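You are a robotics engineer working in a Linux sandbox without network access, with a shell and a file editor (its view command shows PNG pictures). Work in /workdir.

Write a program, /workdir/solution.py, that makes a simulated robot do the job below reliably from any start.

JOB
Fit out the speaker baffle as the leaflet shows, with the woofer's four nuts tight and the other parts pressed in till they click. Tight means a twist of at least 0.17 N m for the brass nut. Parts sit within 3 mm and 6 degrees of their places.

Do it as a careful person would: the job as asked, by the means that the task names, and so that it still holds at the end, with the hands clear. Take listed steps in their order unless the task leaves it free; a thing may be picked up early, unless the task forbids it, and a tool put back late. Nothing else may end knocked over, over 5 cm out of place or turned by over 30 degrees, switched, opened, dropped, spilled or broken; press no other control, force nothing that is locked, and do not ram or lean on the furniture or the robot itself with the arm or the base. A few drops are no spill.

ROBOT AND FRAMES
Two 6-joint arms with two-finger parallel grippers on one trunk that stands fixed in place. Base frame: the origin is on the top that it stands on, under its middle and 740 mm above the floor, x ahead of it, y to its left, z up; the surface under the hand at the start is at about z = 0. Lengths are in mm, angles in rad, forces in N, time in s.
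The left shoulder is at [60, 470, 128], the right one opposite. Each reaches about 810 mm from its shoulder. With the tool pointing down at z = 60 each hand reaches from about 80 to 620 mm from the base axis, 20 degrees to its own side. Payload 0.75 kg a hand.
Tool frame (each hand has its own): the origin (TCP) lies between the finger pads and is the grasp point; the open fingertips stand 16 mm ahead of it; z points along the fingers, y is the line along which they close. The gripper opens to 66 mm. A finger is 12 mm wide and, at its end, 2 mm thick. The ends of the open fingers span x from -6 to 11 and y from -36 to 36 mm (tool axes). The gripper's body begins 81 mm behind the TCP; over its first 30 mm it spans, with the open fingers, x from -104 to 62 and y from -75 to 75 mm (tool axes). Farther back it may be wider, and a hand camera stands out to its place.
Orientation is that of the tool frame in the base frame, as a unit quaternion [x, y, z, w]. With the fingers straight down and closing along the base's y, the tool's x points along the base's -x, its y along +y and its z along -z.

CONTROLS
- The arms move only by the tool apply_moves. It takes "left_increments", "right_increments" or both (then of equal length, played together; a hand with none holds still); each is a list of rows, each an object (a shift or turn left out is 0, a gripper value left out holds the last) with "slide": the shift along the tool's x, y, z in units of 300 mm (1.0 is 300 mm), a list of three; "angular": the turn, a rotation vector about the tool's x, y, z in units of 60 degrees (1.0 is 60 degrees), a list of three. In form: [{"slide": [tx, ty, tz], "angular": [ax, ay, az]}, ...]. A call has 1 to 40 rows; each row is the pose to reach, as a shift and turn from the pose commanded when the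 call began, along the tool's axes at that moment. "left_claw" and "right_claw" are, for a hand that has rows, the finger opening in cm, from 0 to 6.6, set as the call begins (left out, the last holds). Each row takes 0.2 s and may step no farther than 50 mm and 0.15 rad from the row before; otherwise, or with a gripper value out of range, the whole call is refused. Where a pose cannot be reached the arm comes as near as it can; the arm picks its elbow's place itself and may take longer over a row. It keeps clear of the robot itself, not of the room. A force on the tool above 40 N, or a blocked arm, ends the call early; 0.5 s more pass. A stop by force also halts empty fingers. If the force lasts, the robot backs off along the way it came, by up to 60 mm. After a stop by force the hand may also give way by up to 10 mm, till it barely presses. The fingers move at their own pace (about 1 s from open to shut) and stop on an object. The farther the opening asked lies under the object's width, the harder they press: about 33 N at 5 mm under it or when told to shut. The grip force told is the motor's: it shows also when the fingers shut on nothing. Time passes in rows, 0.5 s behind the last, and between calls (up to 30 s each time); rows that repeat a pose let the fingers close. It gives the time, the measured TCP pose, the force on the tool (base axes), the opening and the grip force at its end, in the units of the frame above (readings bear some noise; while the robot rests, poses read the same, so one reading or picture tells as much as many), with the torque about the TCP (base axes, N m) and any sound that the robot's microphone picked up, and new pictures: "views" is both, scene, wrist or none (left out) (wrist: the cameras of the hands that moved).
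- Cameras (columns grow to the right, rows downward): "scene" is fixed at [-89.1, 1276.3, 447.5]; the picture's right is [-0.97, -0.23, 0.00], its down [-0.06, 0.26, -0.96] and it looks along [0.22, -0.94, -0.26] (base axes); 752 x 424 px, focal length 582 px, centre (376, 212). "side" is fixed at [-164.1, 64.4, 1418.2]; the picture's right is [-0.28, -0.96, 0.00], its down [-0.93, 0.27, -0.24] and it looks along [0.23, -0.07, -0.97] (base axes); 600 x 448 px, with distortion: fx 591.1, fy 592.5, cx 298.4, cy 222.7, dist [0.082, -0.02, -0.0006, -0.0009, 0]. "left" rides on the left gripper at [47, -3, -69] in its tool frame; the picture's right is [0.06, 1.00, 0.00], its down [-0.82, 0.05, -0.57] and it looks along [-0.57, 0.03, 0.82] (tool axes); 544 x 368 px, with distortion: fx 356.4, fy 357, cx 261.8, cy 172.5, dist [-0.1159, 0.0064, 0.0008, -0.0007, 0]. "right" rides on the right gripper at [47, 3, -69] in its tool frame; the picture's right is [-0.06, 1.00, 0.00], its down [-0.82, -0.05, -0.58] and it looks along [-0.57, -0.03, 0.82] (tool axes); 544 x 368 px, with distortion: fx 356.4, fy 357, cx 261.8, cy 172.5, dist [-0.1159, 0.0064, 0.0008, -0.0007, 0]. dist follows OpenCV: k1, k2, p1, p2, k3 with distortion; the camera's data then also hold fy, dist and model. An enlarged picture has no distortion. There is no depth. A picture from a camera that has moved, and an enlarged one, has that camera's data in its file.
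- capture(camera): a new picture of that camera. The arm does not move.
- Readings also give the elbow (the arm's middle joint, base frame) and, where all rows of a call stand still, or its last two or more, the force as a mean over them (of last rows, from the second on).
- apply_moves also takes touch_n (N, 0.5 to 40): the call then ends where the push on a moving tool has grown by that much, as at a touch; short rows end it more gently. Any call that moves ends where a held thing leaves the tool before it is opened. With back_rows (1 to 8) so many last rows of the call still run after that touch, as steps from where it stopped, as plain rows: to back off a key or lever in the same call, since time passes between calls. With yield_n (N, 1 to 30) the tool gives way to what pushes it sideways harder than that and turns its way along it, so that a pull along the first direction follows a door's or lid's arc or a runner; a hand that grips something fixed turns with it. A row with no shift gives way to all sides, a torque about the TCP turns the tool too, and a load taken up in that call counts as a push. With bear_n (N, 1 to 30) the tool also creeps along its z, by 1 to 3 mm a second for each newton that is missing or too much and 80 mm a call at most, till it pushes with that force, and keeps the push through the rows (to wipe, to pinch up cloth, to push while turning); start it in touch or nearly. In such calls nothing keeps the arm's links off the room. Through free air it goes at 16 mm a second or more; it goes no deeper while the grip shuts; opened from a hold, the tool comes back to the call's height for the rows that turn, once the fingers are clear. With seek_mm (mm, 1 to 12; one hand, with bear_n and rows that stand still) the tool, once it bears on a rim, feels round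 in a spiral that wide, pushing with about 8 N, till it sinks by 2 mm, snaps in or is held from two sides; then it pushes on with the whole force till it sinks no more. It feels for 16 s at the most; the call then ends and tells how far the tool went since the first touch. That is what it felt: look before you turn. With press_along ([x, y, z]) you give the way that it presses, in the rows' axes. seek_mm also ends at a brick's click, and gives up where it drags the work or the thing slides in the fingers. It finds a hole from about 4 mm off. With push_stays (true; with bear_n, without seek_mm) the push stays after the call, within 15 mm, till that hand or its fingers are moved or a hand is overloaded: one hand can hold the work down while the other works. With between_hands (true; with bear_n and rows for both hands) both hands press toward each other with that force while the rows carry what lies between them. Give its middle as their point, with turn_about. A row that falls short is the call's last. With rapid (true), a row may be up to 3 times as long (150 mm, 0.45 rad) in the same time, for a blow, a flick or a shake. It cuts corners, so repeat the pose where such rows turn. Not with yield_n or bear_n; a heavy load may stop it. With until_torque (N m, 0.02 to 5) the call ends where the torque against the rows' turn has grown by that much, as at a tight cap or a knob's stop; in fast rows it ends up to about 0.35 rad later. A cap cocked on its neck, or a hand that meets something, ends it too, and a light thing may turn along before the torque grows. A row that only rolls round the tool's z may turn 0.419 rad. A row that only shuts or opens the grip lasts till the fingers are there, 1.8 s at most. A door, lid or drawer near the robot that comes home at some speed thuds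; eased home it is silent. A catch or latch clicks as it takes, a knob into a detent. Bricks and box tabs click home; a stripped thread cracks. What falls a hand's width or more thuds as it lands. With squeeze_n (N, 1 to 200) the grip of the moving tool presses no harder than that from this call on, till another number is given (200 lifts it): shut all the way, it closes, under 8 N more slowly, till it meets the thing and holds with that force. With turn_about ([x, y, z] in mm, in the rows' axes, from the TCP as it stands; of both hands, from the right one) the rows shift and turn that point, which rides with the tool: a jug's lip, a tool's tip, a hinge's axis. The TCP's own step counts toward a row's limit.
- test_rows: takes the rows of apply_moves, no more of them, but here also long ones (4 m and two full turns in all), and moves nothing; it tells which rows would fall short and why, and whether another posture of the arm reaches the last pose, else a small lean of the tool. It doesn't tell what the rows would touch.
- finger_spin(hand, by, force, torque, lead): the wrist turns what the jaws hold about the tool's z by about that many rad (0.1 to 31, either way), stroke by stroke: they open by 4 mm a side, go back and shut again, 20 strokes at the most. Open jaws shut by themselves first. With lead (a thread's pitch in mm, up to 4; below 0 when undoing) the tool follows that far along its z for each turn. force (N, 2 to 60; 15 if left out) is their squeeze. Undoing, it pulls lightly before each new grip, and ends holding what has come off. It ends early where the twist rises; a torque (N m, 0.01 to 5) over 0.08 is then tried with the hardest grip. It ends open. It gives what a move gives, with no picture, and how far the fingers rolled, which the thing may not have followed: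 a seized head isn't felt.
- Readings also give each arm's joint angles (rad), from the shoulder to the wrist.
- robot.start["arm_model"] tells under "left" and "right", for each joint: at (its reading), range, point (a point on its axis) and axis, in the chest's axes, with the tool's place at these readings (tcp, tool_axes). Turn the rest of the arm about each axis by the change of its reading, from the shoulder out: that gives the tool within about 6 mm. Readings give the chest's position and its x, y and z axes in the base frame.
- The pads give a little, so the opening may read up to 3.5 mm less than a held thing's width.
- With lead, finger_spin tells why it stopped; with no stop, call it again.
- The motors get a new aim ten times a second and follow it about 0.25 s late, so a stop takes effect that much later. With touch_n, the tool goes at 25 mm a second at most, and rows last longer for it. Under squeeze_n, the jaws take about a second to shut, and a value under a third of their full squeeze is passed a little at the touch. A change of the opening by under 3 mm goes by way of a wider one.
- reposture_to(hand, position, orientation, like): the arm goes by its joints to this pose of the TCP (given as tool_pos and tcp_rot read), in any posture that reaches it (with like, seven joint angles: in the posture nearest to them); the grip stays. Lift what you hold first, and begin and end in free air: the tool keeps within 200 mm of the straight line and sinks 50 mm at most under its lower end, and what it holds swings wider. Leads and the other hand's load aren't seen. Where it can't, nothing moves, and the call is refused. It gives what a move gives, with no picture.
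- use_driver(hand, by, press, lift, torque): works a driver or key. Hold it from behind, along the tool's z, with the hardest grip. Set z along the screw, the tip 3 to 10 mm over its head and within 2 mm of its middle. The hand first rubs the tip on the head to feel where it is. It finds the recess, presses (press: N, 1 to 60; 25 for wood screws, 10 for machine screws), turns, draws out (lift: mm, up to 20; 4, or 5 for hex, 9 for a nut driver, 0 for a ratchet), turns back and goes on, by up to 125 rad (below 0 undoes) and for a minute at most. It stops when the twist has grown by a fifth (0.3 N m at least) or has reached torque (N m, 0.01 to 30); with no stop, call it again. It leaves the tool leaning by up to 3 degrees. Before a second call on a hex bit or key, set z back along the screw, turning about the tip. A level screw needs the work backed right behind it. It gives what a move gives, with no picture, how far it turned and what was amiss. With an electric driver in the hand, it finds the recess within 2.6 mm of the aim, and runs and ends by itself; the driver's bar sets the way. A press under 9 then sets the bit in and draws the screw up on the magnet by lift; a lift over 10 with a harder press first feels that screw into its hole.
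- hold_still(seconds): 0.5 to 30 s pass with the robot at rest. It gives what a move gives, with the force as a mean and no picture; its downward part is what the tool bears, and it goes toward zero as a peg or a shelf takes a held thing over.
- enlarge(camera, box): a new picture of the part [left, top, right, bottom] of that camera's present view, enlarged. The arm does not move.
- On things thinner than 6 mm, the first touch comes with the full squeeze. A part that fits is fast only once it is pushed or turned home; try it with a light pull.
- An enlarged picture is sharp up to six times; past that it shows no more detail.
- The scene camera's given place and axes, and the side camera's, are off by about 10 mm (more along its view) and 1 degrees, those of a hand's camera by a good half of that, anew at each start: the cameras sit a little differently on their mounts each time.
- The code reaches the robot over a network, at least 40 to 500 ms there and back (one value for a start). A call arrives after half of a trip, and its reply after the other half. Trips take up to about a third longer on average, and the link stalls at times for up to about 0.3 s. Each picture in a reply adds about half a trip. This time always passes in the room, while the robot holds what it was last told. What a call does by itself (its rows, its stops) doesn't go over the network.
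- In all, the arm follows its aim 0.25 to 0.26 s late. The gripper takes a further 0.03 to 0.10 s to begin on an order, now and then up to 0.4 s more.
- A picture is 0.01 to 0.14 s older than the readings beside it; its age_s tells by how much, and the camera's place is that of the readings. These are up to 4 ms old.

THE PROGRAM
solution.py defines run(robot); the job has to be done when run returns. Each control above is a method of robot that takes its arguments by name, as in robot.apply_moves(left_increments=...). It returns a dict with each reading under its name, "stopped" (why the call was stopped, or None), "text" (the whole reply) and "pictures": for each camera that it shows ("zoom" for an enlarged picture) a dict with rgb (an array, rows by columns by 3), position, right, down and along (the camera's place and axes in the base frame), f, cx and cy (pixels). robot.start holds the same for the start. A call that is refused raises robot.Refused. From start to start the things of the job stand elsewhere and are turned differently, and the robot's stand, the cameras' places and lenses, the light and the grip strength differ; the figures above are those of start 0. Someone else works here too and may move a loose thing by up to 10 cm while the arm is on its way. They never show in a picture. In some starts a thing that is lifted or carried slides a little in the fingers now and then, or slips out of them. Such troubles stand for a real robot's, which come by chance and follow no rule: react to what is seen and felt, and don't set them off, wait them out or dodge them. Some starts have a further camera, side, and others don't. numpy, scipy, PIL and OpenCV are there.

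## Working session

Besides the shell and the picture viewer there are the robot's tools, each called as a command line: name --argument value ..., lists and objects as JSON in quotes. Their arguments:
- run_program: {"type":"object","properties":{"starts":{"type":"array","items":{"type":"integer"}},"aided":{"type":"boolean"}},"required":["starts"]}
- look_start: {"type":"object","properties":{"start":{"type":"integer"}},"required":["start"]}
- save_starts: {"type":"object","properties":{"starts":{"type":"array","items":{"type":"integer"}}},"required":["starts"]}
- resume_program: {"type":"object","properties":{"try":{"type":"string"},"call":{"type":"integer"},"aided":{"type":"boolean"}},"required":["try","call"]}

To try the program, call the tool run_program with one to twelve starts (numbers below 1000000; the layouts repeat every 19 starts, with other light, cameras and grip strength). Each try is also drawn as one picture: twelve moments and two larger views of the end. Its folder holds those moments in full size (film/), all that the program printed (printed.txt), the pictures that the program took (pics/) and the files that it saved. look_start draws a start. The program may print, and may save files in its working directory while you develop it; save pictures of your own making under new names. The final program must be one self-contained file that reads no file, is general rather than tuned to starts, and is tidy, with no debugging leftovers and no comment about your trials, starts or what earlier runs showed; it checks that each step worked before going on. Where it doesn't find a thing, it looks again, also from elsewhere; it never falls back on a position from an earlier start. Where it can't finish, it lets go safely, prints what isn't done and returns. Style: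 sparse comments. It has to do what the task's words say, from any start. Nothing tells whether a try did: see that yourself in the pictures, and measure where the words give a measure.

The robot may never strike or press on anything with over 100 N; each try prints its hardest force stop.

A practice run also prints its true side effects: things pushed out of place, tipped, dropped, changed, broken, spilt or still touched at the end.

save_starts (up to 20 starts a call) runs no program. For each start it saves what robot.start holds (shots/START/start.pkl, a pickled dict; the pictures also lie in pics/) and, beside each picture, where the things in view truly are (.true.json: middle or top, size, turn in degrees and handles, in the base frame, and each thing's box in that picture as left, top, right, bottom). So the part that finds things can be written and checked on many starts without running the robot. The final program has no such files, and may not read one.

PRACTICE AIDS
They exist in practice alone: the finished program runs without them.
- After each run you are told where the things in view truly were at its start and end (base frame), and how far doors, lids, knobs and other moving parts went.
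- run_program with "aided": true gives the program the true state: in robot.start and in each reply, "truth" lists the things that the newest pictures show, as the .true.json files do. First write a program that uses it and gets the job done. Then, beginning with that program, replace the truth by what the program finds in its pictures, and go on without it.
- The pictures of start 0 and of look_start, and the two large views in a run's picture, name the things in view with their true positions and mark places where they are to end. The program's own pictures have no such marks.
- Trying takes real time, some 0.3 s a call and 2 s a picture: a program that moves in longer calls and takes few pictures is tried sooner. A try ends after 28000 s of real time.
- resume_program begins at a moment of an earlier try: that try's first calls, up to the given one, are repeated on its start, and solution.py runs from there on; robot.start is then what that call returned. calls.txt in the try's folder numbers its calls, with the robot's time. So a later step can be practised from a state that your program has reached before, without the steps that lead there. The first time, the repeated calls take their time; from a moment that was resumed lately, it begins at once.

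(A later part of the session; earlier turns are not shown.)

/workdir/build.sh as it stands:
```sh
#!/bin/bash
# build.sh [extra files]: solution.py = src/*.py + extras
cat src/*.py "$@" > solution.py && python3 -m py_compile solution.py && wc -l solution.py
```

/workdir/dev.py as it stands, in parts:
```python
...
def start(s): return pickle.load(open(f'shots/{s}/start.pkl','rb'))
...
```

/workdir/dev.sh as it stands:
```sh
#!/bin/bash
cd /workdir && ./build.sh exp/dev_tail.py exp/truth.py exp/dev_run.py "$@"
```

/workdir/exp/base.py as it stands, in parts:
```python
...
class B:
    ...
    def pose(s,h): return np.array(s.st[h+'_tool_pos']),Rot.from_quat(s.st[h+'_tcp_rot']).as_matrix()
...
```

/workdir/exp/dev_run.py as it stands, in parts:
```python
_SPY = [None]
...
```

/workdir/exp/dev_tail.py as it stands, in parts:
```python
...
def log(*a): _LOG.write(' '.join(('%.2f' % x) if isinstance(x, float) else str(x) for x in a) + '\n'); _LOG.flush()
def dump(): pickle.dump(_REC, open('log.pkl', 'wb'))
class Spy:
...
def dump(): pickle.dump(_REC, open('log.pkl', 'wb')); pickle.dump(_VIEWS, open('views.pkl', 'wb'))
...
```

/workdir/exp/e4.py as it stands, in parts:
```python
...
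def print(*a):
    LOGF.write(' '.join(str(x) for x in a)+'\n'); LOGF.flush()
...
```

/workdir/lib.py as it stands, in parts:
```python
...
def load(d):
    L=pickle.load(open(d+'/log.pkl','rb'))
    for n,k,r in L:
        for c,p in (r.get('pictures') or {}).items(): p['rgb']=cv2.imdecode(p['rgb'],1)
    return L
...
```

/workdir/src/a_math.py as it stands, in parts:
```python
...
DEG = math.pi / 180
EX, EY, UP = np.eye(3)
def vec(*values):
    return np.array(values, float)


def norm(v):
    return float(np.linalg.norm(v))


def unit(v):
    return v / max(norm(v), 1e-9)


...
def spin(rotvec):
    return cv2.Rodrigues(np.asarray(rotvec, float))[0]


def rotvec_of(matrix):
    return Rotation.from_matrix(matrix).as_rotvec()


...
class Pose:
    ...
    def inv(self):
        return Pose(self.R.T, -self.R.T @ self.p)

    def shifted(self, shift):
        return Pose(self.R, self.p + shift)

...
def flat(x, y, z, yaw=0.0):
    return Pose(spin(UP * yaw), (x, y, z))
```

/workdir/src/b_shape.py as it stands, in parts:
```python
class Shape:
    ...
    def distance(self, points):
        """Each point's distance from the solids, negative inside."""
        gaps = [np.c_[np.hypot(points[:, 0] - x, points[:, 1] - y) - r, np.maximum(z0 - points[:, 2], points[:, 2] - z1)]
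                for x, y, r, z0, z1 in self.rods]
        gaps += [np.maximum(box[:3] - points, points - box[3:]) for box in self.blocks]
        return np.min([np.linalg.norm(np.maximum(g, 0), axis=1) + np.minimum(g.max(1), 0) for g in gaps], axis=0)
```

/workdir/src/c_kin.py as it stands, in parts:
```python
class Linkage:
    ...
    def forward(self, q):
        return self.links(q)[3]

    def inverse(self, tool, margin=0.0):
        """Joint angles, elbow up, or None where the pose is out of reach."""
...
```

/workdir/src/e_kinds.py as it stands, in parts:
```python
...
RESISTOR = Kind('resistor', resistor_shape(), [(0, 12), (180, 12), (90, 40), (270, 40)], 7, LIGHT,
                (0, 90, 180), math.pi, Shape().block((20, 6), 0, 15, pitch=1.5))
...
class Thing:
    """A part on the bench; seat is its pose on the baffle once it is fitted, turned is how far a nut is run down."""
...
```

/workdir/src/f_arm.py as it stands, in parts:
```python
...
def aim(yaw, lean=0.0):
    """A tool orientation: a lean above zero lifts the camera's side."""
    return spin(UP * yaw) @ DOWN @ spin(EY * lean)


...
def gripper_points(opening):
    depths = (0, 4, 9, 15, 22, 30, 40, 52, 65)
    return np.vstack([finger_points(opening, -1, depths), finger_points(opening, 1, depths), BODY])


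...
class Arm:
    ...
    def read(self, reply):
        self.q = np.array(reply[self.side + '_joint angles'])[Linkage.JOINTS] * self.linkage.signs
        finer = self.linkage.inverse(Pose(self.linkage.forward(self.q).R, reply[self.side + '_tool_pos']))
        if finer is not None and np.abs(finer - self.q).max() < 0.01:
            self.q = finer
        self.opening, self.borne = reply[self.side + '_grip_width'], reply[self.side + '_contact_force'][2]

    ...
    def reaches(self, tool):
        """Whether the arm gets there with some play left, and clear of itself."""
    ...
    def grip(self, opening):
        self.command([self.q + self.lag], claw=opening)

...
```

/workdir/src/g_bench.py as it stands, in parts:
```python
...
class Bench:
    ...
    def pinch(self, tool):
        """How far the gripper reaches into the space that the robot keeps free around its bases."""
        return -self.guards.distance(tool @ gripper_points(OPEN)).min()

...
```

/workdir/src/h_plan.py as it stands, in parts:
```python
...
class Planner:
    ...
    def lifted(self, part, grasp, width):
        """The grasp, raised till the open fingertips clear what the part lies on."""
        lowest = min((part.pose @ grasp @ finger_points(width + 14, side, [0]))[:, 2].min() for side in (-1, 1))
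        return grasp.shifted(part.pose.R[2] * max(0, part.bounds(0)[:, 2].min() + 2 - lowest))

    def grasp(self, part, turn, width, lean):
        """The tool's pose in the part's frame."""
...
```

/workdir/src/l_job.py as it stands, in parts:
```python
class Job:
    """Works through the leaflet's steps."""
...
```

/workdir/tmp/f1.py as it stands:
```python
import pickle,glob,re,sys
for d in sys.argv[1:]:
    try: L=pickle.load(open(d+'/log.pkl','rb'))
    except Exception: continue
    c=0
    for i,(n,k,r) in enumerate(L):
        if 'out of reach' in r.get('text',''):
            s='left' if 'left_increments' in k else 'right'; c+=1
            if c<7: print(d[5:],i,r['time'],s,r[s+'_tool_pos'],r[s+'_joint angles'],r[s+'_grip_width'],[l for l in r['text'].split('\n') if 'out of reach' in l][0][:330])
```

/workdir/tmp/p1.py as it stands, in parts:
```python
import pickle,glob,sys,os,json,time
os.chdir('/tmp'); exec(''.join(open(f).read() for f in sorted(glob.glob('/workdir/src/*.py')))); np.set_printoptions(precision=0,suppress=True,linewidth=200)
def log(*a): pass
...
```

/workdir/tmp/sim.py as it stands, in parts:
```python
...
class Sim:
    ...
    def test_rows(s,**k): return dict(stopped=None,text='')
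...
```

```bash
cd /workdir; ls -d runs/*_start6 runs/*_start25; grep -a "^resistor\|DONE resistor\|SETBACK" runs/*_start6/out.txt runs/*_start25/out.txt | cut -c1-250 | head -20; python3 tmp/f1.py runs/01[0-2]_* | cut -c1-330 | head -30; python3 - <<'E'
import pickle,json,glob
s=pickle.load(open('/workdir/shots/6/start.pkl','rb')); m=s['arm_model']['right']; print(m['range']); print(m['point']); print(m['tcp'])
for f in glob.glob('/workdir/shots/6/pics/*.true.json'):
    for t in json.load(open(f))['things']:
        if t['name'] in('resistor',): print(f,t)
E
```

```text
runs/007_start6
runs/008_start6
runs/020_start25
runs/021_start25
010_start1 94 253.4 left [184.9, 392.8, 68.8] [0.539, -0.592, 0.0, 2.655, 0.012, 1.077, 0.522] 65.9 left hand out of reach, approached as far as the arm can: row 8 (row 8: the arm would meet the robot's body; short by 4.0 mm and 0.0 rad)
010_start1 96 258.4 left [198.8, 395.6, 79.7] [0.482, -0.567, 0.0, 2.599, 0.009, 1.112, -0.84] 65.9 left hand out of reach, approached as far as the arm can: row 15 (row 15: the arm would meet the robot's body; short by 17.0 mm and 0.0 rad)
010_start10 89 214.6 right [96.7, -570.9, 108.5] [-1.281, -0.654, 0.0, 2.559, 0.031, 1.443, 0.03] 66.1 right hand out of reach, approached as far as the arm can: row 9 (row 9: the arm would meet the robot's body; short by 9.0 mm and 0.017 rad)
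010_start11 102 247.0 left [197.5, 456.6, 103.1] [0.075, -0.698, 0.0, 2.585, 0.016, 1.255, -0.815] 66.2 left hand out of reach, approached as far as the arm can: row 6 (row 6: the arm would meet the robot's body; short by 10.0 mm and 0.017 rad)
010_start2 66 154.5 right [142.8, -349.4, 95.0] [1.4, -0.187, 0.0, 2.412, -0.312, 1.524, -0.466] 66.3 right hand out of reach, approached as far as the arm can: row 15 (row 15: the arm would meet the robot's body; short by 12.0 mm and 0.0 rad)
010_start2 97 235.4 left [91.8, 347.1, 99.9] [1.23, -0.571, 0.0, 2.543, 0.058, 1.361, 0.438] 65.8 left hand out of reach, approached as far as the arm can: row 8 (row 8: the arm would meet the robot's body; short by 19.0 mm and 0.017 rad)
012_start22 134 296.9 left [198.4, 476.8, 45.0] [-0.049, -0.552, 0.0, 2.724, 0.0, 0.979, 0.075] 35.5 left hand out of reach, approached as far as the arm can: row 2 (row 2: the arm would meet the robot's body; short by 5.0 mm and 0.0 rad)
012_start22 351 787.4 left [70.2, 605.0, 33.0] [-1.492, -0.522, 0.0, 2.758, -0.002, 0.92, -0.012] 35.8 left hand out of reach, approached as far as the arm can: row 2 (row 2: the arm would meet the robot's body; short by 4.0 mm and 0.0 rad)
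012_start22 357 799.2 left [66.3, 612.3, 72.3] [-1.632, -0.435, 0.0, 2.56, 0.08, 1.225, 0.337] 36.0 left hand out of reach, approached as far as the arm can: row 7 (row 7: the arm would meet the robot's body; short by 11.0 mm and 0.0 rad)
012_start24 387 813.7 right [136.3, -79.4, 156.6] [1.302, 0.644, 0.0, 1.016, 0.187, 2.189, 0.267] 66.0 right hand out of reach, approached as far as the arm can: row 5 (row 5: joint 5 at its end (1 is at the shoulder); short by 21.0 mm and 0.0 rad)
012_start26 396 838.3 right [220.9, -507.0, 22.8] [-0.89, 0.161, 0.0, 2.496, 0.56, 1.278, -2.876] 47.8 right hand out of reach, approached as far as the arm can: row 6 (row 6: the arm would meet the robot's body; short by 3.0 mm and 0.0 rad)
012_start26 404 859.6 right [221.5, -513.7, 25.0] [-0.848, 0.03, 0.0, 2.531, 0.522, 1.189, 0.358] 47.9 right hand out of reach, approached as far as the arm can: row 6 (row 6: the arm would meet the robot's body; short by 7.0 mm and 0.0 rad)
012_start26 413 882.6 right [221.4, -507.8, 23.5] [-0.89, 0.161, 0.0, 2.492, 0.559, 1.283, -2.871] 47.9 right hand out of reach, approached as far as the arm can: row 6 (row 6: the arm would meet the robot's body; short by 3.0 mm and 0.0 rad)
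012_start26 421 904.1 right [221.2, -514.1, 26.3] [-0.853, 0.028, 0.0, 2.529, 0.522, 1.197, 0.354] 48.1 right hand out of reach, approached as far as the arm can: row 6 (row 6: the arm would meet the robot's body; short by 8.0 mm and 0.0 rad)
012_start26 430 928.2 right [220.8, -507.6, 22.9] [-0.89, 0.166, 0.0, 2.491, 0.557, 1.283, -2.868] 48.1 right hand out of reach, approached as far as the arm can: row 6 (row 6: the arm would meet the robot's body; short by 3.0 mm and 0.0 rad)
012_start26 438 949.7 right [221.4, -514.3, 26.1] [-0.85, 0.026, 0.0, 2.529, 0.518, 1.194, 0.367] 48.1 right hand out of reach, approached as far as the arm can: row 6 (row 6: the arm would meet the robot's body; short by 8.0 mm and 0.0 rad)
012_start29 646 1460.4 right [96.8, -587.6, 43.2] [-1.253, -0.421, 0.0, 2.669, -0.01, 1.11, -0.037] 44.1 right hand out of reach, approached as far as the arm can: row 2 (row 2: the arm would meet the robot's body; short by 10.0 mm and 0.0 rad)
012_start29 654 1481.5 right [94.8, -586.8, 43.1] [-1.293, -0.422, 0.0, 2.67, 0.007, 1.112, 0.019] 44.2 right hand out of reach, approached as far as the arm can: row 1 (row 1: the arm would meet the robot's body; short by 4.0 mm and 0.0 rad)
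[[-3.05433, 3.05433], [-1.81514, 1.22173], [0.0, 0.0], [0.03491, 3.10669], [-3.05433, 3.05433], [-1.8326, 2.19911], [-3.05433, 3.05433]]
[[60.0, -470.0, -48.0], [60.0, -470.0, 0.0], [60.0, -470.0, 0.0], [77.6, -457.0, 305.1], [225.1, -347.9, 384.6], [298.9, -293.3, 424.3], [298.3, -293.9, 319.6]]
[297.8, -294.4, 224.6]
/workdir/shots/6/pics/000_side.true.json {'name': 'resistor', 'centre': [124.0, -363.0, 8.0], 'size': [40.0, 12.0, 15.0], 'yaw': -179.0, 'tilt': 0, 'foot_top_z': [0.0, 15.0], 'box': [446, 290, 455, 312]}
/workdir/shots/6/pics/000_scene.true.json {'name': 'resistor', 'centre': [124.0, -363.0, 8.0], 'size': [40.0, 12.0, 15.0], 'yaw': -179.0, 'tilt': 0, 'foot_top_z': [0.0, 15.0], 'box': [334, 201, 351, 210]}
/workdir/shots/6/pics/000_right.true.json {'name': 'resistor', 'centre': [124.0, -363.0, 8.0], 'size': [40.0, 12.0, 15.0], 'yaw': -179.0, 'tilt': 0, 'foot_top_z': [0.0, 15.0]}
/workdir/shots/6/pics/000_left.true.json {'name': 'resistor', 'centre': [124.0, -363.0, 8.0], 'size': [40.0, 12.0, 15.0], 'yaw': -179.0, 'tilt': 0, 'foot_top_z': [0.0, 15.0]}
```

```bash
cd /workdir; ls exp; cat exp/dev_tail.py exp/truth.py exp/dev_run.py exp/res.py; grep -rl test_rows exp runs/*/out.txt 2>/dev/null | head
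```

```text
base.py
dev_run.py
dev_tail.py
e1.py
e10.py
e11.py
e12.py
e2.py
e3.py
e4.py
e5.py
e6.py
e7.py
e8.py
e9.py
res.py
truth.py

# ---------------- dev harness ----------------
import pickle, time as _time
np.set_printoptions(precision=1, suppress=True, linewidth=170)
_LOG = open('out.txt', 'w'); _REC = []; _TRUTH = {}
def log(*a): _LOG.write(' '.join(('%.2f' % x) if isinstance(x, float) else str(x) for x in a) + '\n'); _LOG.flush()
def dump(): pickle.dump(_REC, open('log.pkl', 'wb'))
class Spy:
    def __init__(s, robot): s._r = robot; s.start = robot.start; s.Refused = robot.Refused; s.truth = list(robot.start.get('truth') or []); s.rec('start', {}, robot.start)
    def rec(s, n, k, r):
        q = dict(r)
        if r.get('pictures'):
            q['pictures'] = {c: dict(p, rgb=cv2.imencode('.png', p['rgb'])[1]) for c, p in r['pictures'].items()}
            s.truth = r.get('truth') or []
        _REC.append((n, {a: b for a, b in k.items()}, q))
    def __getattr__(s, n):
        def f(**k):
            r = getattr(s._r, n)(**k); s.rec(n, k, r); return r
        return f
def draw(view, items, name):
    im = view.rgb[:, :, ::-1].astype(np.uint8).copy(); m = view.blind > 0; im[m] = im[m] // 2 + np.uint8([50, 0, 50])
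    for k, (pieces, pose, others) in enumerate(items):
        for x, y in view.edges(pieces, pose, others)[1]: cv2.circle(im, (int(x * 8), int(y * 8)), 7, [(0, 0, 255), (0, 255, 0), (255, 0, 255), (255, 255, 0)][k % 4], -1, cv2.LINE_AA, 3)
    cv2.imwrite('o_%03d_%s.jpg' % (len(_REC), name.replace(' ', '_')), im)

_VIEWS = []
def trace(arm, view, q): view.rgb is arm.lens["rgb"] or _VIEWS.append(dict(i=len(_REC) - 1, side=arm.side, q=q, R=view.pose.R, p=view.pose.p, errors=arm.errors.copy(), opening=arm.opening, load=arm.load and arm.load.kind.name))
def now(): return next(r['time'] for n, k, r in _REC[::-1] if 'time' in r)
def dump(): pickle.dump(_REC, open('log.pkl', 'wb')); pickle.dump(_VIEWS, open('views.pkl', 'wb'))
def txt(r): return ' | '.join(l for l in r['text'].split('\n') if not l.startswith(('left', 'right', 'chest', 'time', 'truth', 'stops so far'))).replace('; the commanded pose is now the measured one', ';=')[:300]

NAMES = {'speaker baffle': BAFFLE, 'speaker board': BOARD, **{s.kind.name: s.kind for s in STEPS}}
def true_thing(t):
    k = NAMES[t['name']]; R = spin(UP * t['yaw'] * DEG) @ spin(EX * (t['tilt'] if t['tilt'] > 60 else 0) * DEG)
    return Thing(k, untwisted(k, Pose(R, np.array(t['centre']) - R[:, 2] * k.height / 2)))
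def all_truth():
    T = {}
    for n, k, r in _REC:
        now_ = [t for t in r.get('truth') or [] if t['name'] in NAMES]
        for t in now_:
            same = [k for k, u in T.items() if u['name'] == t['name'] and (t['name'] != 'brass nut' or norm(np.subtract(u['centre'], t['centre'])) < 15)]
            T[same[0] if same else len(T)] = t
    return list(T.values())

_SPY = [None]
def truth(thing):
    c = [t for t in _SPY[0].truth if NAMES.get(t['name']) is thing.kind]
    t = min(c, key=lambda t: norm(thing.middle - t['centre'])) if c else None
    return t and 'T%s tilt %s yaw %s' % ([round(x) for x in t['centre']], t['tilt'], round(t['yaw']))
def last_text(): return txt(next(r for n, k, r in _REC[::-1] if 'time' in r))
def felt(arm):
    r = next(r for n, k, r in _REC[::-1] if 'time' in r)
    return 'F%s Mz %.2f w %.1f/%.0f t %.0f %s' % (np.array(r[arm.side + '_contact_force']), r[arm.side + '_moment'][2], arm.opening, r[arm.side + '_finger_force'], r['time'], txt(r).replace('\n', ' ')[:200])
def survey_report(job):
    T = all_truth(); out = []
    _VIEWS.append({'survey': len(_REC), 'errors': {a.side: a.errors for a in job.hands.arms}, 'baffle': (job.bench.baffle.pose.R, job.bench.baffle.pose.p), 'board': (job.bench.board.pose.R, job.bench.board.pose.p)})
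    for a in job.hands.arms: log(a.side, a.errors[:3], a.errors[3:11] / DEG, a.errors[11:14], a.errors[14:] / DEG)
    for p in job.bench.things:
        e = min([norm((p.middle - t['centre'])[:2]) for t in T if NAMES[t['name']] is p.kind] or [-1])
        if e > 8: out.append((p.kind.name, round(e)))
    return 'off', out
_run = run
def run(robot):
    _SPY[0] = Spy(robot)
    try: _run(_SPY[0]); log('END', now())
    except Exception:
        import traceback; log(traceback.format_exc()); print(traceback.format_exc())
    dump()

def restore(robot, src, call, done):
    """done = number of finished steps"""
    src = '/workdir/runs/' + src
    L = pickle.load(open(src + '/log.pkl', 'rb'))[:call + 1]; V = pickle.load(open(src + '/views.pkl', 'rb'))
    start = L[0][2]
    for p in start['pictures'].values(): p['rgb'] = cv2.imdecode(p['rgb'], 1)
    class R:
        Refused = robot.Refused
        def __getattr__(s, n): return getattr(robot, n)
    r = R(); r.start = start
    spy = _SPY[0] = Spy(r)
    job = Job(spy); b = job.bench
    S = next(v for v in V if 'survey' in v)
    last = next(x[2] for x in L[::-1] if 'time' in x[2])
    for a in job.hands.arms: a.errors = S['errors'][a.side]; a.read(last)
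    job.hands.out = [a for a in job.hands.arms if a.tool.p[2] < 330]
    b.baffle = Thing(BAFFLE, Pose(*S['baffle'])); b.lay_board(Pose(*S['board']))
    T = {}
    first = None
    for n, k, x in L:
        for t in x.get('truth') or []:
            if t['name'] not in NAMES: continue
            if t['name'] == 'speaker baffle' and first is None: first = t
            same = [i for i, u in T.items() if u['name'] == t['name'] and (t['name'] != 'brass nut' or norm(np.subtract(u['centre'], t['centre'])) < 15)]
            T[same[0] if same else len(T)] = t
    T = list(T.values()); tb = next(t for t in T if t['name'] == 'speaker baffle')
    off = (b.baffle.pose.p - first['centre']) * (1, 1, 0)
    b.baffle.pose = flat(*(off + tb['centre'])[:2], b.baffle.pose.p[2], b.baffle.pose.yaw + (tb['yaw'] - first['yaw']) * DEG)
    for i, slot in enumerate(STEPS):
        if i < done:
            p = Thing(slot.kind, Pose()); p.seat = (b.carrier(slot).seat or Pose()) @ slot.place; b.parts.append(p); job.placed.append((slot, p))
        elif slot.kind is not NUT:
            p = true_thing(next(t for t in T if NAMES[t['name']] is slot.kind)); p.pose = p.pose.shifted(off); b.parts.append(p)
    if done < 5:
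        T = [t for t in T[::-1] if t['name'] == 'brass nut' and t['centre'][2] < 30][:5 - max(done, 1)]
        for t in T: p = true_thing(t); p.pose = p.pose.shifted(off); b.parts.append(p)
    b.move_baffle(b.baffle.pose); job.done = done
    job.hands.arms[0].snaps = sum(s.kind not in UNCLIPPED for s in STEPS[:done])
    return job
def run(robot):
    try: experiment(robot); log('END', now())
    except Exception:
        import traceback; log(traceback.format_exc()); print(traceback.format_exc())
    dump()
exp/e1.py
exp/e7.py
```

```bash
cd /workdir; cat exp/e7.py; cat > exp/e13.py <<'E'
def experiment(robot):
    spy=_SPY[0]=Spy(robot); job=Job(spy); rng=np.random.default_rng(1); out=[]
    for arm in job.hands.arms:
      arm.errors[:]=0
      sh=arm.linkage.shoulder*(1,1,0); back=arm.linkage.forward(arm.q).inv(); n=0
      while n<450:
        h=rng.uniform(-110,110)*DEG; r=rng.uniform(95,175); R=aim(rng.uniform(0,2*math.pi),rng.choice([0,12,-12,24,-24,40,-40,50,-50])*DEG)
        tool=Pose(R,sh+vec(r*math.cos(h),r*math.sin(h),rng.choice([18,22,28,40,60,90])))
        q=arm.linkage.inverse(tool,0.0)
        if q is None or abs(q[3])>1.5 or not -25<job.bench.pinch(tool)<35: continue
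        n+=1
        far=tool.shifted(unit(tool.p*(1,1,0)-sh)*100+UP*60)
        rows=[{'slide':((back@p).p/300).tolist(),'angular':(rotvec_of((back@p).R)/(60*DEG)).tolist()} for p in (far,tool)]
        try: rep=spy.test_rows(**{arm.side+'_increments':rows})
        except robot.Refused as e: log('refused',e); continue
        if n<6: log({k:v for k,v in rep.items() if k!='truth'})
        out.append((arm.side,tool.R,tool.p,q,job.bench.pinch(tool),arm.reaches(tool),rep['text']))
      pickle.dump(out,open('tests.pkl','wb'))
      if arm.side=='left': arm.grip(66); job.hands.arms[1].rows([Pose()],claw=25); job.hands.arms[1].rows([Pose()]*5)
E
./dev.sh exp/res.py exp/e13.py
```

```text
def run(robot):
    robot = Spy(robot); arms = [Arm(robot, side) for side in ('left', 'right')]; bench = Bench(arms); hands = Hands(arms, bench); scout = Scout(hands); planner = Planner(bench, arms)
    try:
        scout.survey(); T = all_truth(); _VIEWS.append({'survey': len(_REC), 'errors': {a.side: a.errors for a in arms}, 'baffle': (bench.baffle.pose.R, bench.baffle.pose.p), 'board': (bench.board.pose.R, bench.board.pose.p)})
        for th in (bench.baffle, bench.board): log(th.kind.name, th.pose.p, th.pose.yaw / DEG, [(t['centre'], t['yaw']) for t in T if NAMES[t['name']] is th.kind], now())
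        for a in arms: log(a.side, a.errors[:3], a.errors[3:11] / DEG, a.errors[11:14], a.errors[14:] / DEG)
        bench.parts = [true_thing(t) for t in T if NAMES[t['name']] not in (BAFFLE, BOARD)]
        for th in sorted(bench.parts, key=lambda th: th.middle[1]):
            picks = planner.picks(th); arm = picks[0][1] if picks else min(arms, key=lambda a: norm(a.linkage.shoulder - th.middle))
            like = (th.pose @ picks[0][2]).R if picks else None
            for k in range(2 if th.pose.tilt > 1 or th.kind in (RESISTOR, PORT) or len(bench.grounds(th.middle, th.kind.radius + 2)) > 1 else 1):
                tool = hands.outlook(arm, th, like if k == 0 else spin(UP * (1.3 if arm.q[5] > 0 else -1.3)) @ arm.tool.R)
                if tool is None: log('no view', th.kind.name); continue
                hands.go(arm, tool, claw=OPEN); v = arm.look(th.bounds(16)); _VIEWS[-1]['of'] = (th.kind.name, th.middle)
        arm = hands.out[0]; hands.park(arm); rng = np.random.default_rng(int(abs(robot.start['left_tool_pos'][2] * 10))); out = []
        for _ in range(24):
            h, roll, lean, z = rng.uniform(-1.2, 1.2), rng.choice([0, 0.7, -0.7, 1.57, -1.57, 2.3, -2.3]), rng.choice([0, 0, 12, -12, 24, -24]), rng.choice([12, 30, 60, 110])
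            R = aim(h + roll, lean * DEG); back = arm.linkage.forward(arm.q + arm.lag).inv()
            P = [Pose(R, arm.linkage.shoulder * (1, 1, 0) + (r * math.cos(h), r * math.sin(h), z)) for r in [260] + list(range(220, 50, -10))]
            try:
                r = robot.test_rows(**{arm.side + '_increments': [{'slide': ((back @ p).p / 300).tolist(), 'angular': (rotvec_of((back @ p).R) / (60 * DEG)).tolist()} for p in P]})
                out.append((arm.side, h, roll, lean, z, r['text']))
            except robot.Refused as e: log('refused', e)
        pickle.dump(out, open('self.pkl', 'wb')); log('end', now())
    except Exception:
        import traceback; log(traceback.format_exc())
    dump()
2036 solution.py
```

run_program --starts '[6]' --aided true

```text
start 6: the program ran to its end; ended at 313 s after 903 calls; force stops 0; side effects: none; picture: runs/022_start6/film.png
truly, at the start (base frame, mm): speaker baffle middle [315.0, 80.0, 29.0], turned -90.0 degrees; woofer middle [375.0, 345.0, 38.0], turned -86.0 degrees; brass nut middle [452.0, 225.0, 18.0], turned -29.0 degrees; brass nut middle [143.0, 160.0, 9.0], turned -64.0 degrees; brass nut middle [215.0, 419.0, 18.0], turned -2.0 degrees; brass nut middle [102.0, 360.0, 9.0], turned 102.0 degrees; tweeter middle [337.0, -235.0, 25.0], turned 75.0 degrees; port tube middle [327.0, -324.0, 33.0], turned -137.0 degrees; crossover board middle [342.0, -140.0, 22.0], turned -90.0 degrees; large coil middle [255.0, -348.0, 11.0], turned 119.0 degrees; small coil middle [153.0, -271.0, 9.0], turned -26.0 degrees; large capacitor middle [448.0, -70.0, 26.0], turned -167.0 degrees; small capacitor middle [254.0, -283.0, 22.0], turned -31.0 degrees; resistor middle [124.0, -363.0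, 8.0], turned -179.0 degrees; speaker board middle [330.0, 80.0, 5.0], turned -90.0 degrees; speaker leaflet middle [591.0, 114.0, 133.0], turned -89.0 degrees
truly, at the end (base frame, mm): speaker baffle middle [315.0, 80.0, 29.0], turned -90.0 degrees; woofer middle [375.0, 345.0, 38.0], turned -86.0 degrees; brass nut middle [452.0, 225.0, 18.0], turned -29.0 degrees; brass nut middle [143.0, 160.0, 9.0], turned -64.0 degrees; brass nut middle [215.0, 419.0, 18.0], turned -2.0 degrees; brass nut middle [102.0, 360.0, 9.0], turned 102.0 degrees; tweeter middle [337.0, -235.0, 25.0], turned 75.0 degrees; port tube middle [327.0, -324.0, 33.0], turned -137.0 degrees; crossover board middle [342.0, -140.0, 22.0], turned -90.0 degrees; large coil middle [255.0, -348.0, 11.0], turned 119.0 degrees; small coil middle [153.0, -271.0, 9.0], turned -26.0 degrees; large capacitor middle [448.0, -70.0, 26.0], turned -167.0 degrees; small capacitor middle [254.0, -283.0, 22.0], turned -31.0 degrees; resistor middle [124.0, -363.0, 8.0], turned -179.0 degrees; speaker board middle [330.0, 80.0, 5.0], turned -90.0 degrees; speaker leaflet middle [591.0, 114.0, 133.0], turned -89.0 degrees
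```

```bash
cd /workdir; cut -c1-700 runs/022_start6/out.txt | head -8; cat > tmp/g1.py <<'E'
import pickle,re,glob,os
exec(''.join(open(f).read() for f in sorted(glob.glob('/workdir/src/*.py'))))
from collections import Counter
D=pickle.load(open('/workdir/runs/022_start6/tests.pkl','rb'))
print(Counter(re.sub(r'[-\d.]+','#',d[-1])[:200] for d in D).most_common(14))
E
python3 tmp/g1.py
```

```text
{'stopped': None, 'text': 'every row is in reach', 'every row is in reach': '', 'pictures': {}}
{'stopped': None, 'text': "left hand would fall short: row 2 (row 2: the arm would meet the robot's body; short by 29.0 mm and 0.0 rad; no clear posture reaches the last pose from here; it does with the tool turned by [0.471, 0.244, 0.0] rad about the base axes)", 'left hand would fall short': "row 2 (row 2: the arm would meet the robot's body; short by 29.0 mm and 0.0 rad; no clear posture reaches the last pose from here; it does with the tool turned by [0.471, 0.244, 0.0] rad about the base axes)", 'pictures': {}}
{'stopped': None, 'text': "left hand would fall short: row 2 (row 2: the arm would meet the robot's body; short by 16.0 mm and 0.0 rad; no clear posture reaches the last pose from here; it does with the tool turned by [0.122, 0.227, -0.035] rad about the base axes)", 'left hand would fall short': "row 2 (row 2: the arm would meet the robot's body; short by 16.0 mm and 0.0 rad; no clear posture reaches the last pose from here; it does with the tool turned by [0.122, 0.227, -0.035] rad about the base axes)", 'pictures': {}}
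{'stopped': None, 'text': "left hand would fall short: row 2 (row 2: the arm would meet the robot's body; short by 5.0 mm and 0.0 rad; no clear posture reaches the last pose from here; it does with the tool turned by [0.07, 0.227, 0.105] rad about the base axes)", 'left hand would fall short': "row 2 (row 2: the arm would meet the robot's body; short by 5.0 mm and 0.0 rad; no clear posture reaches the last pose from here; it does with the tool turned by [0.07, 0.227, 0.105] rad about the base axes)", 'pictures': {}}
{'stopped': None, 'text': "left hand would fall short: row 2 (row 2: the arm would meet the robot's body; short by 29.0 mm and 0.0 rad; no clear posture reaches the last pose from here; it does with the tool turned by [-0.506, 0.052, -0.122] rad about the base axes)", 'left hand would fall short': "row 2 (row 2: the arm would meet the robot's body; short by 29.0 mm and 0.0 rad; no clear posture reaches the last pose from here; it does with the tool turned by [-0.506, 0.052, -0.122] rad about the base axes)", 'pictures': {}}
{'stopped': None, 'text': "right hand would fall short: row 2 (row 2: the arm would meet the robot's body; short by 30.0 mm and 0.0 rad; no clear posture reaches the last pose from here; it does with the tool turned by [-0.157, 0.052, -0.209] rad about the base axes)", 'right hand would fall short': "row 2 (row 2: the arm would meet the robot's body; short by 30.0 mm and 0.0 rad; no clear posture reaches the last pose from here; it does with the tool turned by [-0.157, 0.052, -0.209] rad about the base axes)", 'pictures': {}}
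{'stopped': None, 'text': "right hand would fall short: row 2 (row 2: the arm would meet the robot's body; short by 14.0 mm and 0.0 rad; no clear posture reaches the last pose from here; it does with the tool turned by [-0.227, -0.105, -0.087] rad about the base axes)", 'right hand would fall short': "row 2 (row 2: the arm would meet the robot's body; short by 14.0 mm and 0.0 rad; no clear posture reaches the last pose from here; it does with the tool turned by [-0.227, -0.105, -0.087] rad about the base axes)", 'pictures': {}}
{'stopped': None, 'text': 'every row is in reach', 'every row is in reach': '', 'pictures': {}}
[('every row is in reach', 306), ("left hand would fall short: row # (row #: the arm would meet the robot's body; short by # mm and # rad; no clear posture reaches the last pose from here)", 119), ("right hand would fall short: row # (row #: the arm would meet the robot's body; short by # mm and # rad; no clear posture reaches the last pose from here; it does with the tool turned by [#, #, #] rad", 119), ("left hand would fall short: row # (row #: the arm would meet the robot's body; short by # mm and # rad; no clear posture reaches the last pose from here; it does with the tool turned by [#, #, #] rad ", 109), ("right hand would fall short: row # (row #: the arm would meet the robot's body; short by # mm and # rad; no clear posture reaches the last pose from here)", 89), ('left hand would fall short: row #, # (row #: joint # at its end (# is at the shoulder); short by # mm and # rad; no clear posture reaches the last pose from here)', 20), ('right hand would fall short: row #, # (row #: joint # at its end (# is at the shoulder); short by # mm and # rad; no clear posture reaches the last pose from here; it does with the tool turned by [#, ', 20), ("left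 hand would fall short: row #, # (row #: the arm would meet the robot's body; short by # mm and # rad; no clear posture reaches the last pose from here; it does with the tool turned by [#, #, #] r", 19), ("left hand would fall short: row #, # (row #: the arm would meet the robot's body; short by # mm and # rad; no clear posture reaches the last pose from here)", 19), ('right hand would fall short: row #, # (row #: joint # at its end (# is at the shoulder); short by # mm and # rad; no clear posture reaches the last pose from here)', 19), ('left hand would fall short: row #, # (row #: joint # at its end (# is at the shoulder); short by # mm and # rad; no clear posture reaches the last pose from here; it does with the tool turned by [#, #', 17), ('right hand would fall short: row #, # (row #: joint # at its end (# is at the shoulder); short by # mm and # rad; another posture of the arm reaches the last pose)', 17), ('left hand would fall short: row #, # (row #: joint # at its end (# is at the shoulder); short by # mm and # rad; another posture of the arm reaches the last pose)', 15), ("left hand would fall short: row #, # (row #: the arm would meet the robot's body; short by # mm and # rad; another posture of the arm reaches the last pose)", 6)]
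```

```bash
cd /workdir; cat >> tmp/g1.py <<'E'
np.set_printoptions(precision=1,suppress=True,linewidth=200)
S=[d for d in D if 'joint' not in d[-1] and 'row 1' not in d[-1]]
short=np.array([float(m.group(1)) if (m:=re.search(r'short by ([\d.]+)',d[-1])) else 0 for d in S])
R=np.array([d[1] for d in S]); P=np.array([d[2]-vec(60,470*(1 if d[0]=='left' else -1),0) for d in S]); pin=np.array([d[4] for d in S]); side=np.array([d[0]=='left' for d in S]); Q=np.array([d[3] for d in S])
print(len(S),(short>0).sum())
for lo in range(-25,35,5):
    m=(pin>=lo)&(pin<lo+5); print(lo,m.sum(),'blocked L %.2f R %.2f'%((short[m&side]>0).mean(),(short[m&~side]>0).mean()),'short',np.percentile(short[m],[10,50,90]))
def pen(x,k):
    out=[]
    for i in range(k):
        px,py,pz,r=x[3+4*i:7+4*i]
        for s in (1,-1):
            p=P+R@vec(px,s*py,pz); out.append(r-np.hypot(np.hypot(p[:,0]-x[1],p[:,1]),np.maximum(p[:,2]-x[0],0)))
    return np.max(out,axis=0)
def res(x,k):
    p=pen(x,k); return np.where(short>0,np.where((short>12)&(p>8),0.15,1)*(p*x[2]-short+2),np.maximum(p,0)*2)
rng=np.random.default_rng(0)
for k in (1,2,3):
    best=None
    for t in range(12):
        x=np.r_[rng.uniform(0,100),0,1,np.concatenate([[rng.normal(0,15),rng.uniform(0,40),rng.uniform(-110,10),rng.uniform(100,150)] for _ in range(k)])]
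        r=optimize.least_squares(res,x,args=(k,),loss='soft_l1',f_scale=2)
        if best is None or r.cost<best.cost: best=r
    p=pen(best.x,k); print(k,best.cost,best.x,'wrong',((p>0)!=(short>0)).sum(),'free max',np.sort(p[short==0])[-5:],'blocked min',np.sort(p[short>0])[:8])
E
python3 tmp/g1.py | tail -n +2
```

```text
742 436
-25 23 blocked L 0.00 R 0.00 short [0. 0. 0.]
-20 29 blocked L 0.00 R 0.00 short [0. 0. 0.]
-15 26 blocked L 0.29 R 0.11 short [ 0.   0.  11.5]
-10 36 blocked L 0.04 R 0.10 short [0. 0. 0.]
-5 76 blocked L 0.11 R 0.05 short [0. 0. 0.]
0 66 blocked L 0.32 R 0.26 short [ 0.  0. 19.]
5 95 blocked L 0.76 R 0.42 short [ 0.   6.  26.2]
10 118 blocked L 0.98 R 0.56 short [ 0.  16.  30.6]
15 71 blocked L 0.93 R 0.69 short [ 0. 16. 34.]
20 64 blocked L 1.00 R 0.92 short [ 5.  28.5 42.1]
25 76 blocked L 1.00 R 0.98 short [ 7.5 27.  45. ]
30 62 blocked L 1.00 R 1.00 short [26.  41.  53.8]
1 6658.732583516006 [ 39.1   1.7   0.5  -4.5  35.1 -28.5 136.8] wrong 126 free max [17.4 17.6 18.1 22.1 28. ] blocked min [-23.9 -22.8 -18.4 -17.2 -15.6 -15.3 -14.4 -14.3]
2 3169.672270549277 [ 47.6  -0.2   0.8  -6.7  22.4 -85.7 156.5   3.2  21.9  -0.6 124.7] wrong 81 free max [13.7 13.8 14.7 16.7 19.5] blocked min [-19.2 -12.8 -12.3  -9.5  -8.9  -8.6  -8.3  -8.1]
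3 3140.8232417322797 [ 42.8  -0.2   0.8  -6.8  22.3 -80.6 156.    7.5  22.4 -10.1 126.1   0.7  29.4   7.4 116.5] wrong 85 free max [11.7 13.6 13.7 15.5 18.9] blocked min [-19.1 -12.   -9.6  -9.4  -8.8  -8.1  -8.1  -8.1]
```

```bash
cd /workdir; cat > tmp/g2.py <<'E'
exec(open('/workdir/tmp/g1.py').read().split("for lo in")[0])
G=np.array([gripper_points(66.0 if s else 25.0)@r.T+p for r,p,s in zip(R,P,side)])
def cyl(G,r,z,m=0):
    g=np.stack([np.hypot(G[...,0],G[...,1])-r,G[...,2]-z],-1); return np.linalg.norm(np.maximum(g,0),axis=-1)+np.minimum(g.max(-1),0)-m
def box(G,a,b,z,m):
    g=np.stack([np.abs(G[...,0])-a,np.abs(G[...,1])-b,G[...,2]-z],-1); return np.linalg.norm(np.maximum(g,0),axis=-1)+np.minimum(g.max(-1),0)-m
models={'cyl':(lambda x:-cyl(G,*x).min(1),[95,70,20]),'2cyl':(lambda x:-np.minimum(cyl(G,*x[:2],x[4]),cyl(G,*x[2:4],x[4])).min(1),[100,9,75,100,15]),'box':(lambda x:-box(G,*x).min(1),[80,80,70,20])}
for name,(f,x0) in models.items():
    def cost(x):
        p=f(x); return np.log1p(np.exp(-np.where(short>0,1,-1)*p/2.5)).clip(0,3).sum()
    best=min((optimize.minimize(cost,np.array(x0)+np.random.default_rng(i).normal(0,8,len(x0)),method='Nelder-Mead',options=dict(maxfev=400)) for i in range(3)),key=lambda r:r.fun)
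    p=f(best.x); print(name,best.fun,best.x,'wrong',((p>0)!=(short>0)).sum(),'free max',np.sort(p[short==0])[-6:],'blocked min',np.sort(p[short>0])[:12])
    if name=='cyl':
        for i in np.argsort(np.where(short>0,p,99))[:14]: print('   ',round(p[i]),short[i],side[i],P[i],'axis',R[i][:,2],'x',R[i][:,0],Q[i])
        for i in np.argsort(np.where(short>0,99,-p))[:8]: print('  f',round(p[i]),short[i],side[i],P[i],'axis',R[i][:,2],'x',R[i][:,0],Q[i])
E
python3 tmp/g2.py | tail -n +2
```

```text
742 436
cyl 127.89516944432549 [70.4 63.3 40.7] wrong 48 free max [ 9.9 10.3 12.3 13.4 14.  15.3] blocked min [-19.6 -19.1 -10.7  -7.   -7.   -6.   -4.8  -4.   -3.9  -3.5  -3.4  -3.3]
    -20 29.0 True [102.8 -91.4  90. ] axis [ 0.3 -0.3 -0.9] x [ 0.6 -0.7  0.4] [-0.5 -1.1  2.8 -0.2  1.  -2.8]
    -19 14.0 False [ 78.3 118.6  90. ] axis [ 0.1  0.4 -0.9] x [0.3 0.9 0.4] [ 0.7 -1.   2.8  0.3  1.   2.4]
    -11 4.0 True [ 34.5 147.2  22. ] axis [ 0.  0. -1.] x [-0.  1.  0.] [ 1.3 -0.4  2.7  0.   0.8  2.9]
    -7 4.0 True [ 89.9 143.4  40. ] axis [-0.2  0.  -1. ] x [ 1.  -0.  -0.2] [ 0.8 -0.3  2.6  0.2  1.  -2.4]
    -7 5.0 False [  50.2 -121.1   60. ] axis [ 0.  0. -1.] x [ 0.2 -1.   0. ] [-1.2 -0.6  2.7  0.   1.1 -3. ]
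    -6 5.0 False [ -44.7 -125.1   40. ] axis [ 0.1  0.2 -1. ] x [0.6 0.8 0.2] [-2.  -0.4  2.7  0.   1.1  0.2]
    -5 3.0 True [120.8  39.5  90. ] axis [ 0.  0. -1.] x [-0.8 -0.5  0. ] [ 0.3 -0.7  2.6  0.   1.2 -0.2]
    -4 5.0 True [  93.7 -119.8   60. ] axis [ 0.  0. -1.] x [-1.   0.2  0. ] [-0.9 -0.5  2.7  0.   1.  -0.7]
    -4 10.0 False [ -15.5 -131.2   28. ] axis [ 0.2  0.3 -0.9] x [-0.5 -0.7 -0.4] [-1.9 -0.2  2.6  0.1  1.1 -2.9]
    -4 4.0 True [124.4  68.1  90. ] axis [ 0.1  0.4 -0.9] x [0.2 0.9 0.4] [-0.1 -0.8  2.7  0.4  1.2  1.6]
    -3 5.0 False [135.5 -64.2  60. ] axis [ 0.2  0.1 -1. ] x [0.9 0.3 0.2] [-0.7 -0.7  2.7  0.2  1.   2. ]
    -3 4.0 False [118.3  71.3  60. ] axis [-0.5  0.6 -0.6] x [-0.4  0.5  0.8] [-0.2 -0.   2.5  0.5  1.4  0.4]
    -3 9.0 False [ 102.2 -100.3   18. ] axis [-0.4 -0.  -0.9] x [-0.9 -0.1  0.4] [-0.5 -0.1  2.6 -0.3  1.1 -0.4]
    -3 5.0 False [-28.6 127.8  90. ] axis [ 0.5 -0.4 -0.8] x [ 0.6 -0.5  0.6] [ 2.1 -0.1  2.4 -0.2  1.6 -0.2]
  f 15 0.0 True [135.1 -40.4  28. ] axis [ 0.2 -0.  -1. ] x [-1.   0.2 -0.2] [-0.3 -0.7  2.9  0.   0.7 -0.1]
  f 14 0.0 False [162.9   1.7  18. ] axis [ 0.1 -0.2 -1. ] x [ 0.5 -0.8  0.2] [ 0.3 -0.4  2.8 -0.3  0.7 -1.7]
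  f 13 0.0 False [  93.  -136.3   60. ] axis [ 0.8  0.1 -0.6] x [-0.6 -0.1 -0.8] [-1.9 -0.2  2.8  0.8  1.2 -2.6]
  f 12 0.0 True [ 94.6 -64.4  18. ] axis [-0.6  0.5 -0.6] x [-0.5  0.4  0.8] [-0.6  0.2  2.4  0.   1.4  0. ]
  f 10 0.0 True [  70.6 -127.1   28. ] axis [ 0.5  0.6 -0.6] x [-0.4 -0.5 -0.8] [-1.7  0.1  2.5  0.5  1.3 -2.9]
  f 10 0.0 False [ 48.4 153.3  22. ] axis [-0.1  0.2 -1. ] x [-0.4  0.9  0.2] [ 1.  -0.5  2.8  0.3  0.7  2. ]
  f 9 0.0 False [ 34.4 139.   28. ] axis [ 0.  0. -1.] x [-0.9  0.4  0. ] [ 1.3 -0.5  2.8  0.   0.9  1.7]
  f 9 0.0 True [  32.5 -122.8   22. ] axis [ 0.1  0.8 -0.6] x [0.1 0.6 0.8] [-1.5  0.2  2.4  0.1  1.4  0.1]
2cyl 127.89516944086928 [68.  32.1 70.4 63.3 40.7] wrong 48 free max [ 9.9 10.3 12.3 13.4 14.  15.3] blocked min [-19.6 -19.1 -10.7  -7.   -7.   -6.   -4.8  -4.   -3.9  -3.5  -3.4  -3.3]
box 138.1734205260087 [20.6 16.9 43.9 89.6] wrong 57 free max [13.7 16.4 18.1 20.2 20.4 22. ] blocked min [-11.3  -8.   -6.4  -6.2  -6.   -5.8  -4.7  -4.6  -4.1  -3.8  -3.7  -3.5]
```

```bash
cd /workdir; cat > exp/e13.py <<'E'
import re
def experiment(robot):
    spy=_SPY[0]=Spy(robot); job=Job(spy); out=[]; pl=job.porter.planner
    arm=job.hands.arms[1]; arm.errors[:]=0; sh=arm.linkage.shoulder*(1,1,0)
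    part=Thing(RESISTOR,flat(124,-363,0,-179*DEG)); rad=unit(part.pose.p-sh)
    def ask(tool,claw=None):
        back=arm.linkage.forward(arm.q+arm.lag).inv(); q=arm.linkage.inverse(tool.shifted(rad*40+UP*60))
        if q is None: return None
        P=[arm.linkage.forward(arm.q+(q-arm.q)*s) for s in np.linspace(0,1,7)[1:]]+[tool.shifted(rad*d) for d in range(20,-21,-2)]
        rows=[{'slide':((back@p).p/300).tolist(),'angular':(rotvec_of((back@p).R)/(60*DEG)).tolist()} for p in P]
        rep=spy.test_rows(**{arm.side+'_increments':rows},**({} if claw is None else {arm.side+'_claw':claw/10}))
        m=re.search(r'short: row (\d+)',rep['text']); return (22 if not m else -20+2*(int(m.group(1))-8)),rep['text']
    t=part.pose@pl.grasp(part,90,40,-24)
    for claw in (None,66,20):
        try: log(claw,ask(t,claw))
        except Exception as e: log('ERR',repr(e))
    for width,opening in ((40,48),(12,20)):
      arm.grip(opening); arm.rows([Pose()]*4)
      for (turn,w),lean,roll,dy,off in itertools.product(RESISTOR.grips,(0,12,-12,24,-24,34,-34,45,-45),(0,8,-8) if width==40 else (0,12,-12,24,-24),(0,10,-10),(0,) if width==40 else (0,12,-12)):
        if w!=width: continue
        g=pl.grasp(part,turn+dy,w,lean).shifted(EX*off); g=Pose(g.R@spin(EX*roll*DEG),g.p); g=pl.lifted(part,g,w-6); tool=part.pose@g
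        q=arm.linkage.inverse(tool,0.03); pts=tool@gripper_points(opening)
        if q is None or job.bench.fixtures.distance(pts).min()<0 or job.bench.pinch(tool)>28: continue
        r=ask(tool)
        if r: out.append((r[0],w,turn,lean,roll,dy,off,round(job.bench.pinch(tool)),arm.reaches(tool),np.round(q,2).tolist(),r[1][28:110]))
    for o in sorted(out,key=lambda o:-o[0]): log(*o)
E
./dev.sh exp/res.py exp/e13.py
```

```text
2043 solution.py
```

run_program --starts '[6]' --aided true

```text
start 6: the program ran to its end; ended at 87 s after 231 calls; force stops 0; side effects: none; picture: runs/023_start6/film.png
truly, at the start (base frame, mm): speaker baffle middle [315.0, 80.0, 29.0], turned -90.0 degrees; woofer middle [375.0, 345.0, 38.0], turned -86.0 degrees; brass nut middle [452.0, 225.0, 18.0], turned -29.0 degrees; brass nut middle [143.0, 160.0, 9.0], turned -64.0 degrees; brass nut middle [215.0, 419.0, 18.0], turned -2.0 degrees; brass nut middle [102.0, 360.0, 9.0], turned 102.0 degrees; tweeter middle [337.0, -235.0, 25.0], turned 75.0 degrees; port tube middle [327.0, -324.0, 33.0], turned -137.0 degrees; crossover board middle [342.0, -140.0, 22.0], turned -90.0 degrees; large coil middle [255.0, -348.0, 11.0], turned 119.0 degrees; small coil middle [153.0, -271.0, 9.0], turned -26.0 degrees; large capacitor middle [448.0, -70.0, 26.0], turned -167.0 degrees; small capacitor middle [254.0, -283.0, 22.0], turned -31.0 degrees; resistor middle [124.0, -363.0, 8.0], turned -179.0 degrees; speaker board middle [330.0, 80.0, 5.0], turned -90.0 degrees; speaker leaflet middle [591.0, 114.0, 133.0], turned -89.0 degrees
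truly, at the end (base frame, mm): speaker baffle middle [315.0, 80.0, 29.0], turned -90.0 degrees; woofer middle [375.0, 345.0, 38.0], turned -86.0 degrees; brass nut middle [452.0, 225.0, 18.0], turned -29.0 degrees; brass nut middle [143.0, 160.0, 9.0], turned -64.0 degrees; brass nut middle [215.0, 419.0, 18.0], turned -2.0 degrees; brass nut middle [102.0, 360.0, 9.0], turned 102.0 degrees; tweeter middle [337.0, -235.0, 25.0], turned 75.0 degrees; port tube middle [327.0, -324.0, 33.0], turned -137.0 degrees; crossover board middle [342.0, -140.0, 22.0], turned -90.0 degrees; large coil middle [255.0, -348.0, 11.0], turned 119.0 degrees; small coil middle [153.0, -271.0, 9.0], turned -26.0 degrees; large capacitor middle [448.0, -70.0, 26.0], turned -167.0 degrees; small capacitor middle [254.0, -283.0, 22.0], turned -31.0 degrees; resistor middle [124.0, -363.0, 8.0], turned -179.0 degrees; speaker board middle [330.0, 80.0, 5.0], turned -90.0 degrees; speaker leaflet middle [591.0, 114.0, 133.0], turned -89.0 degrees
```

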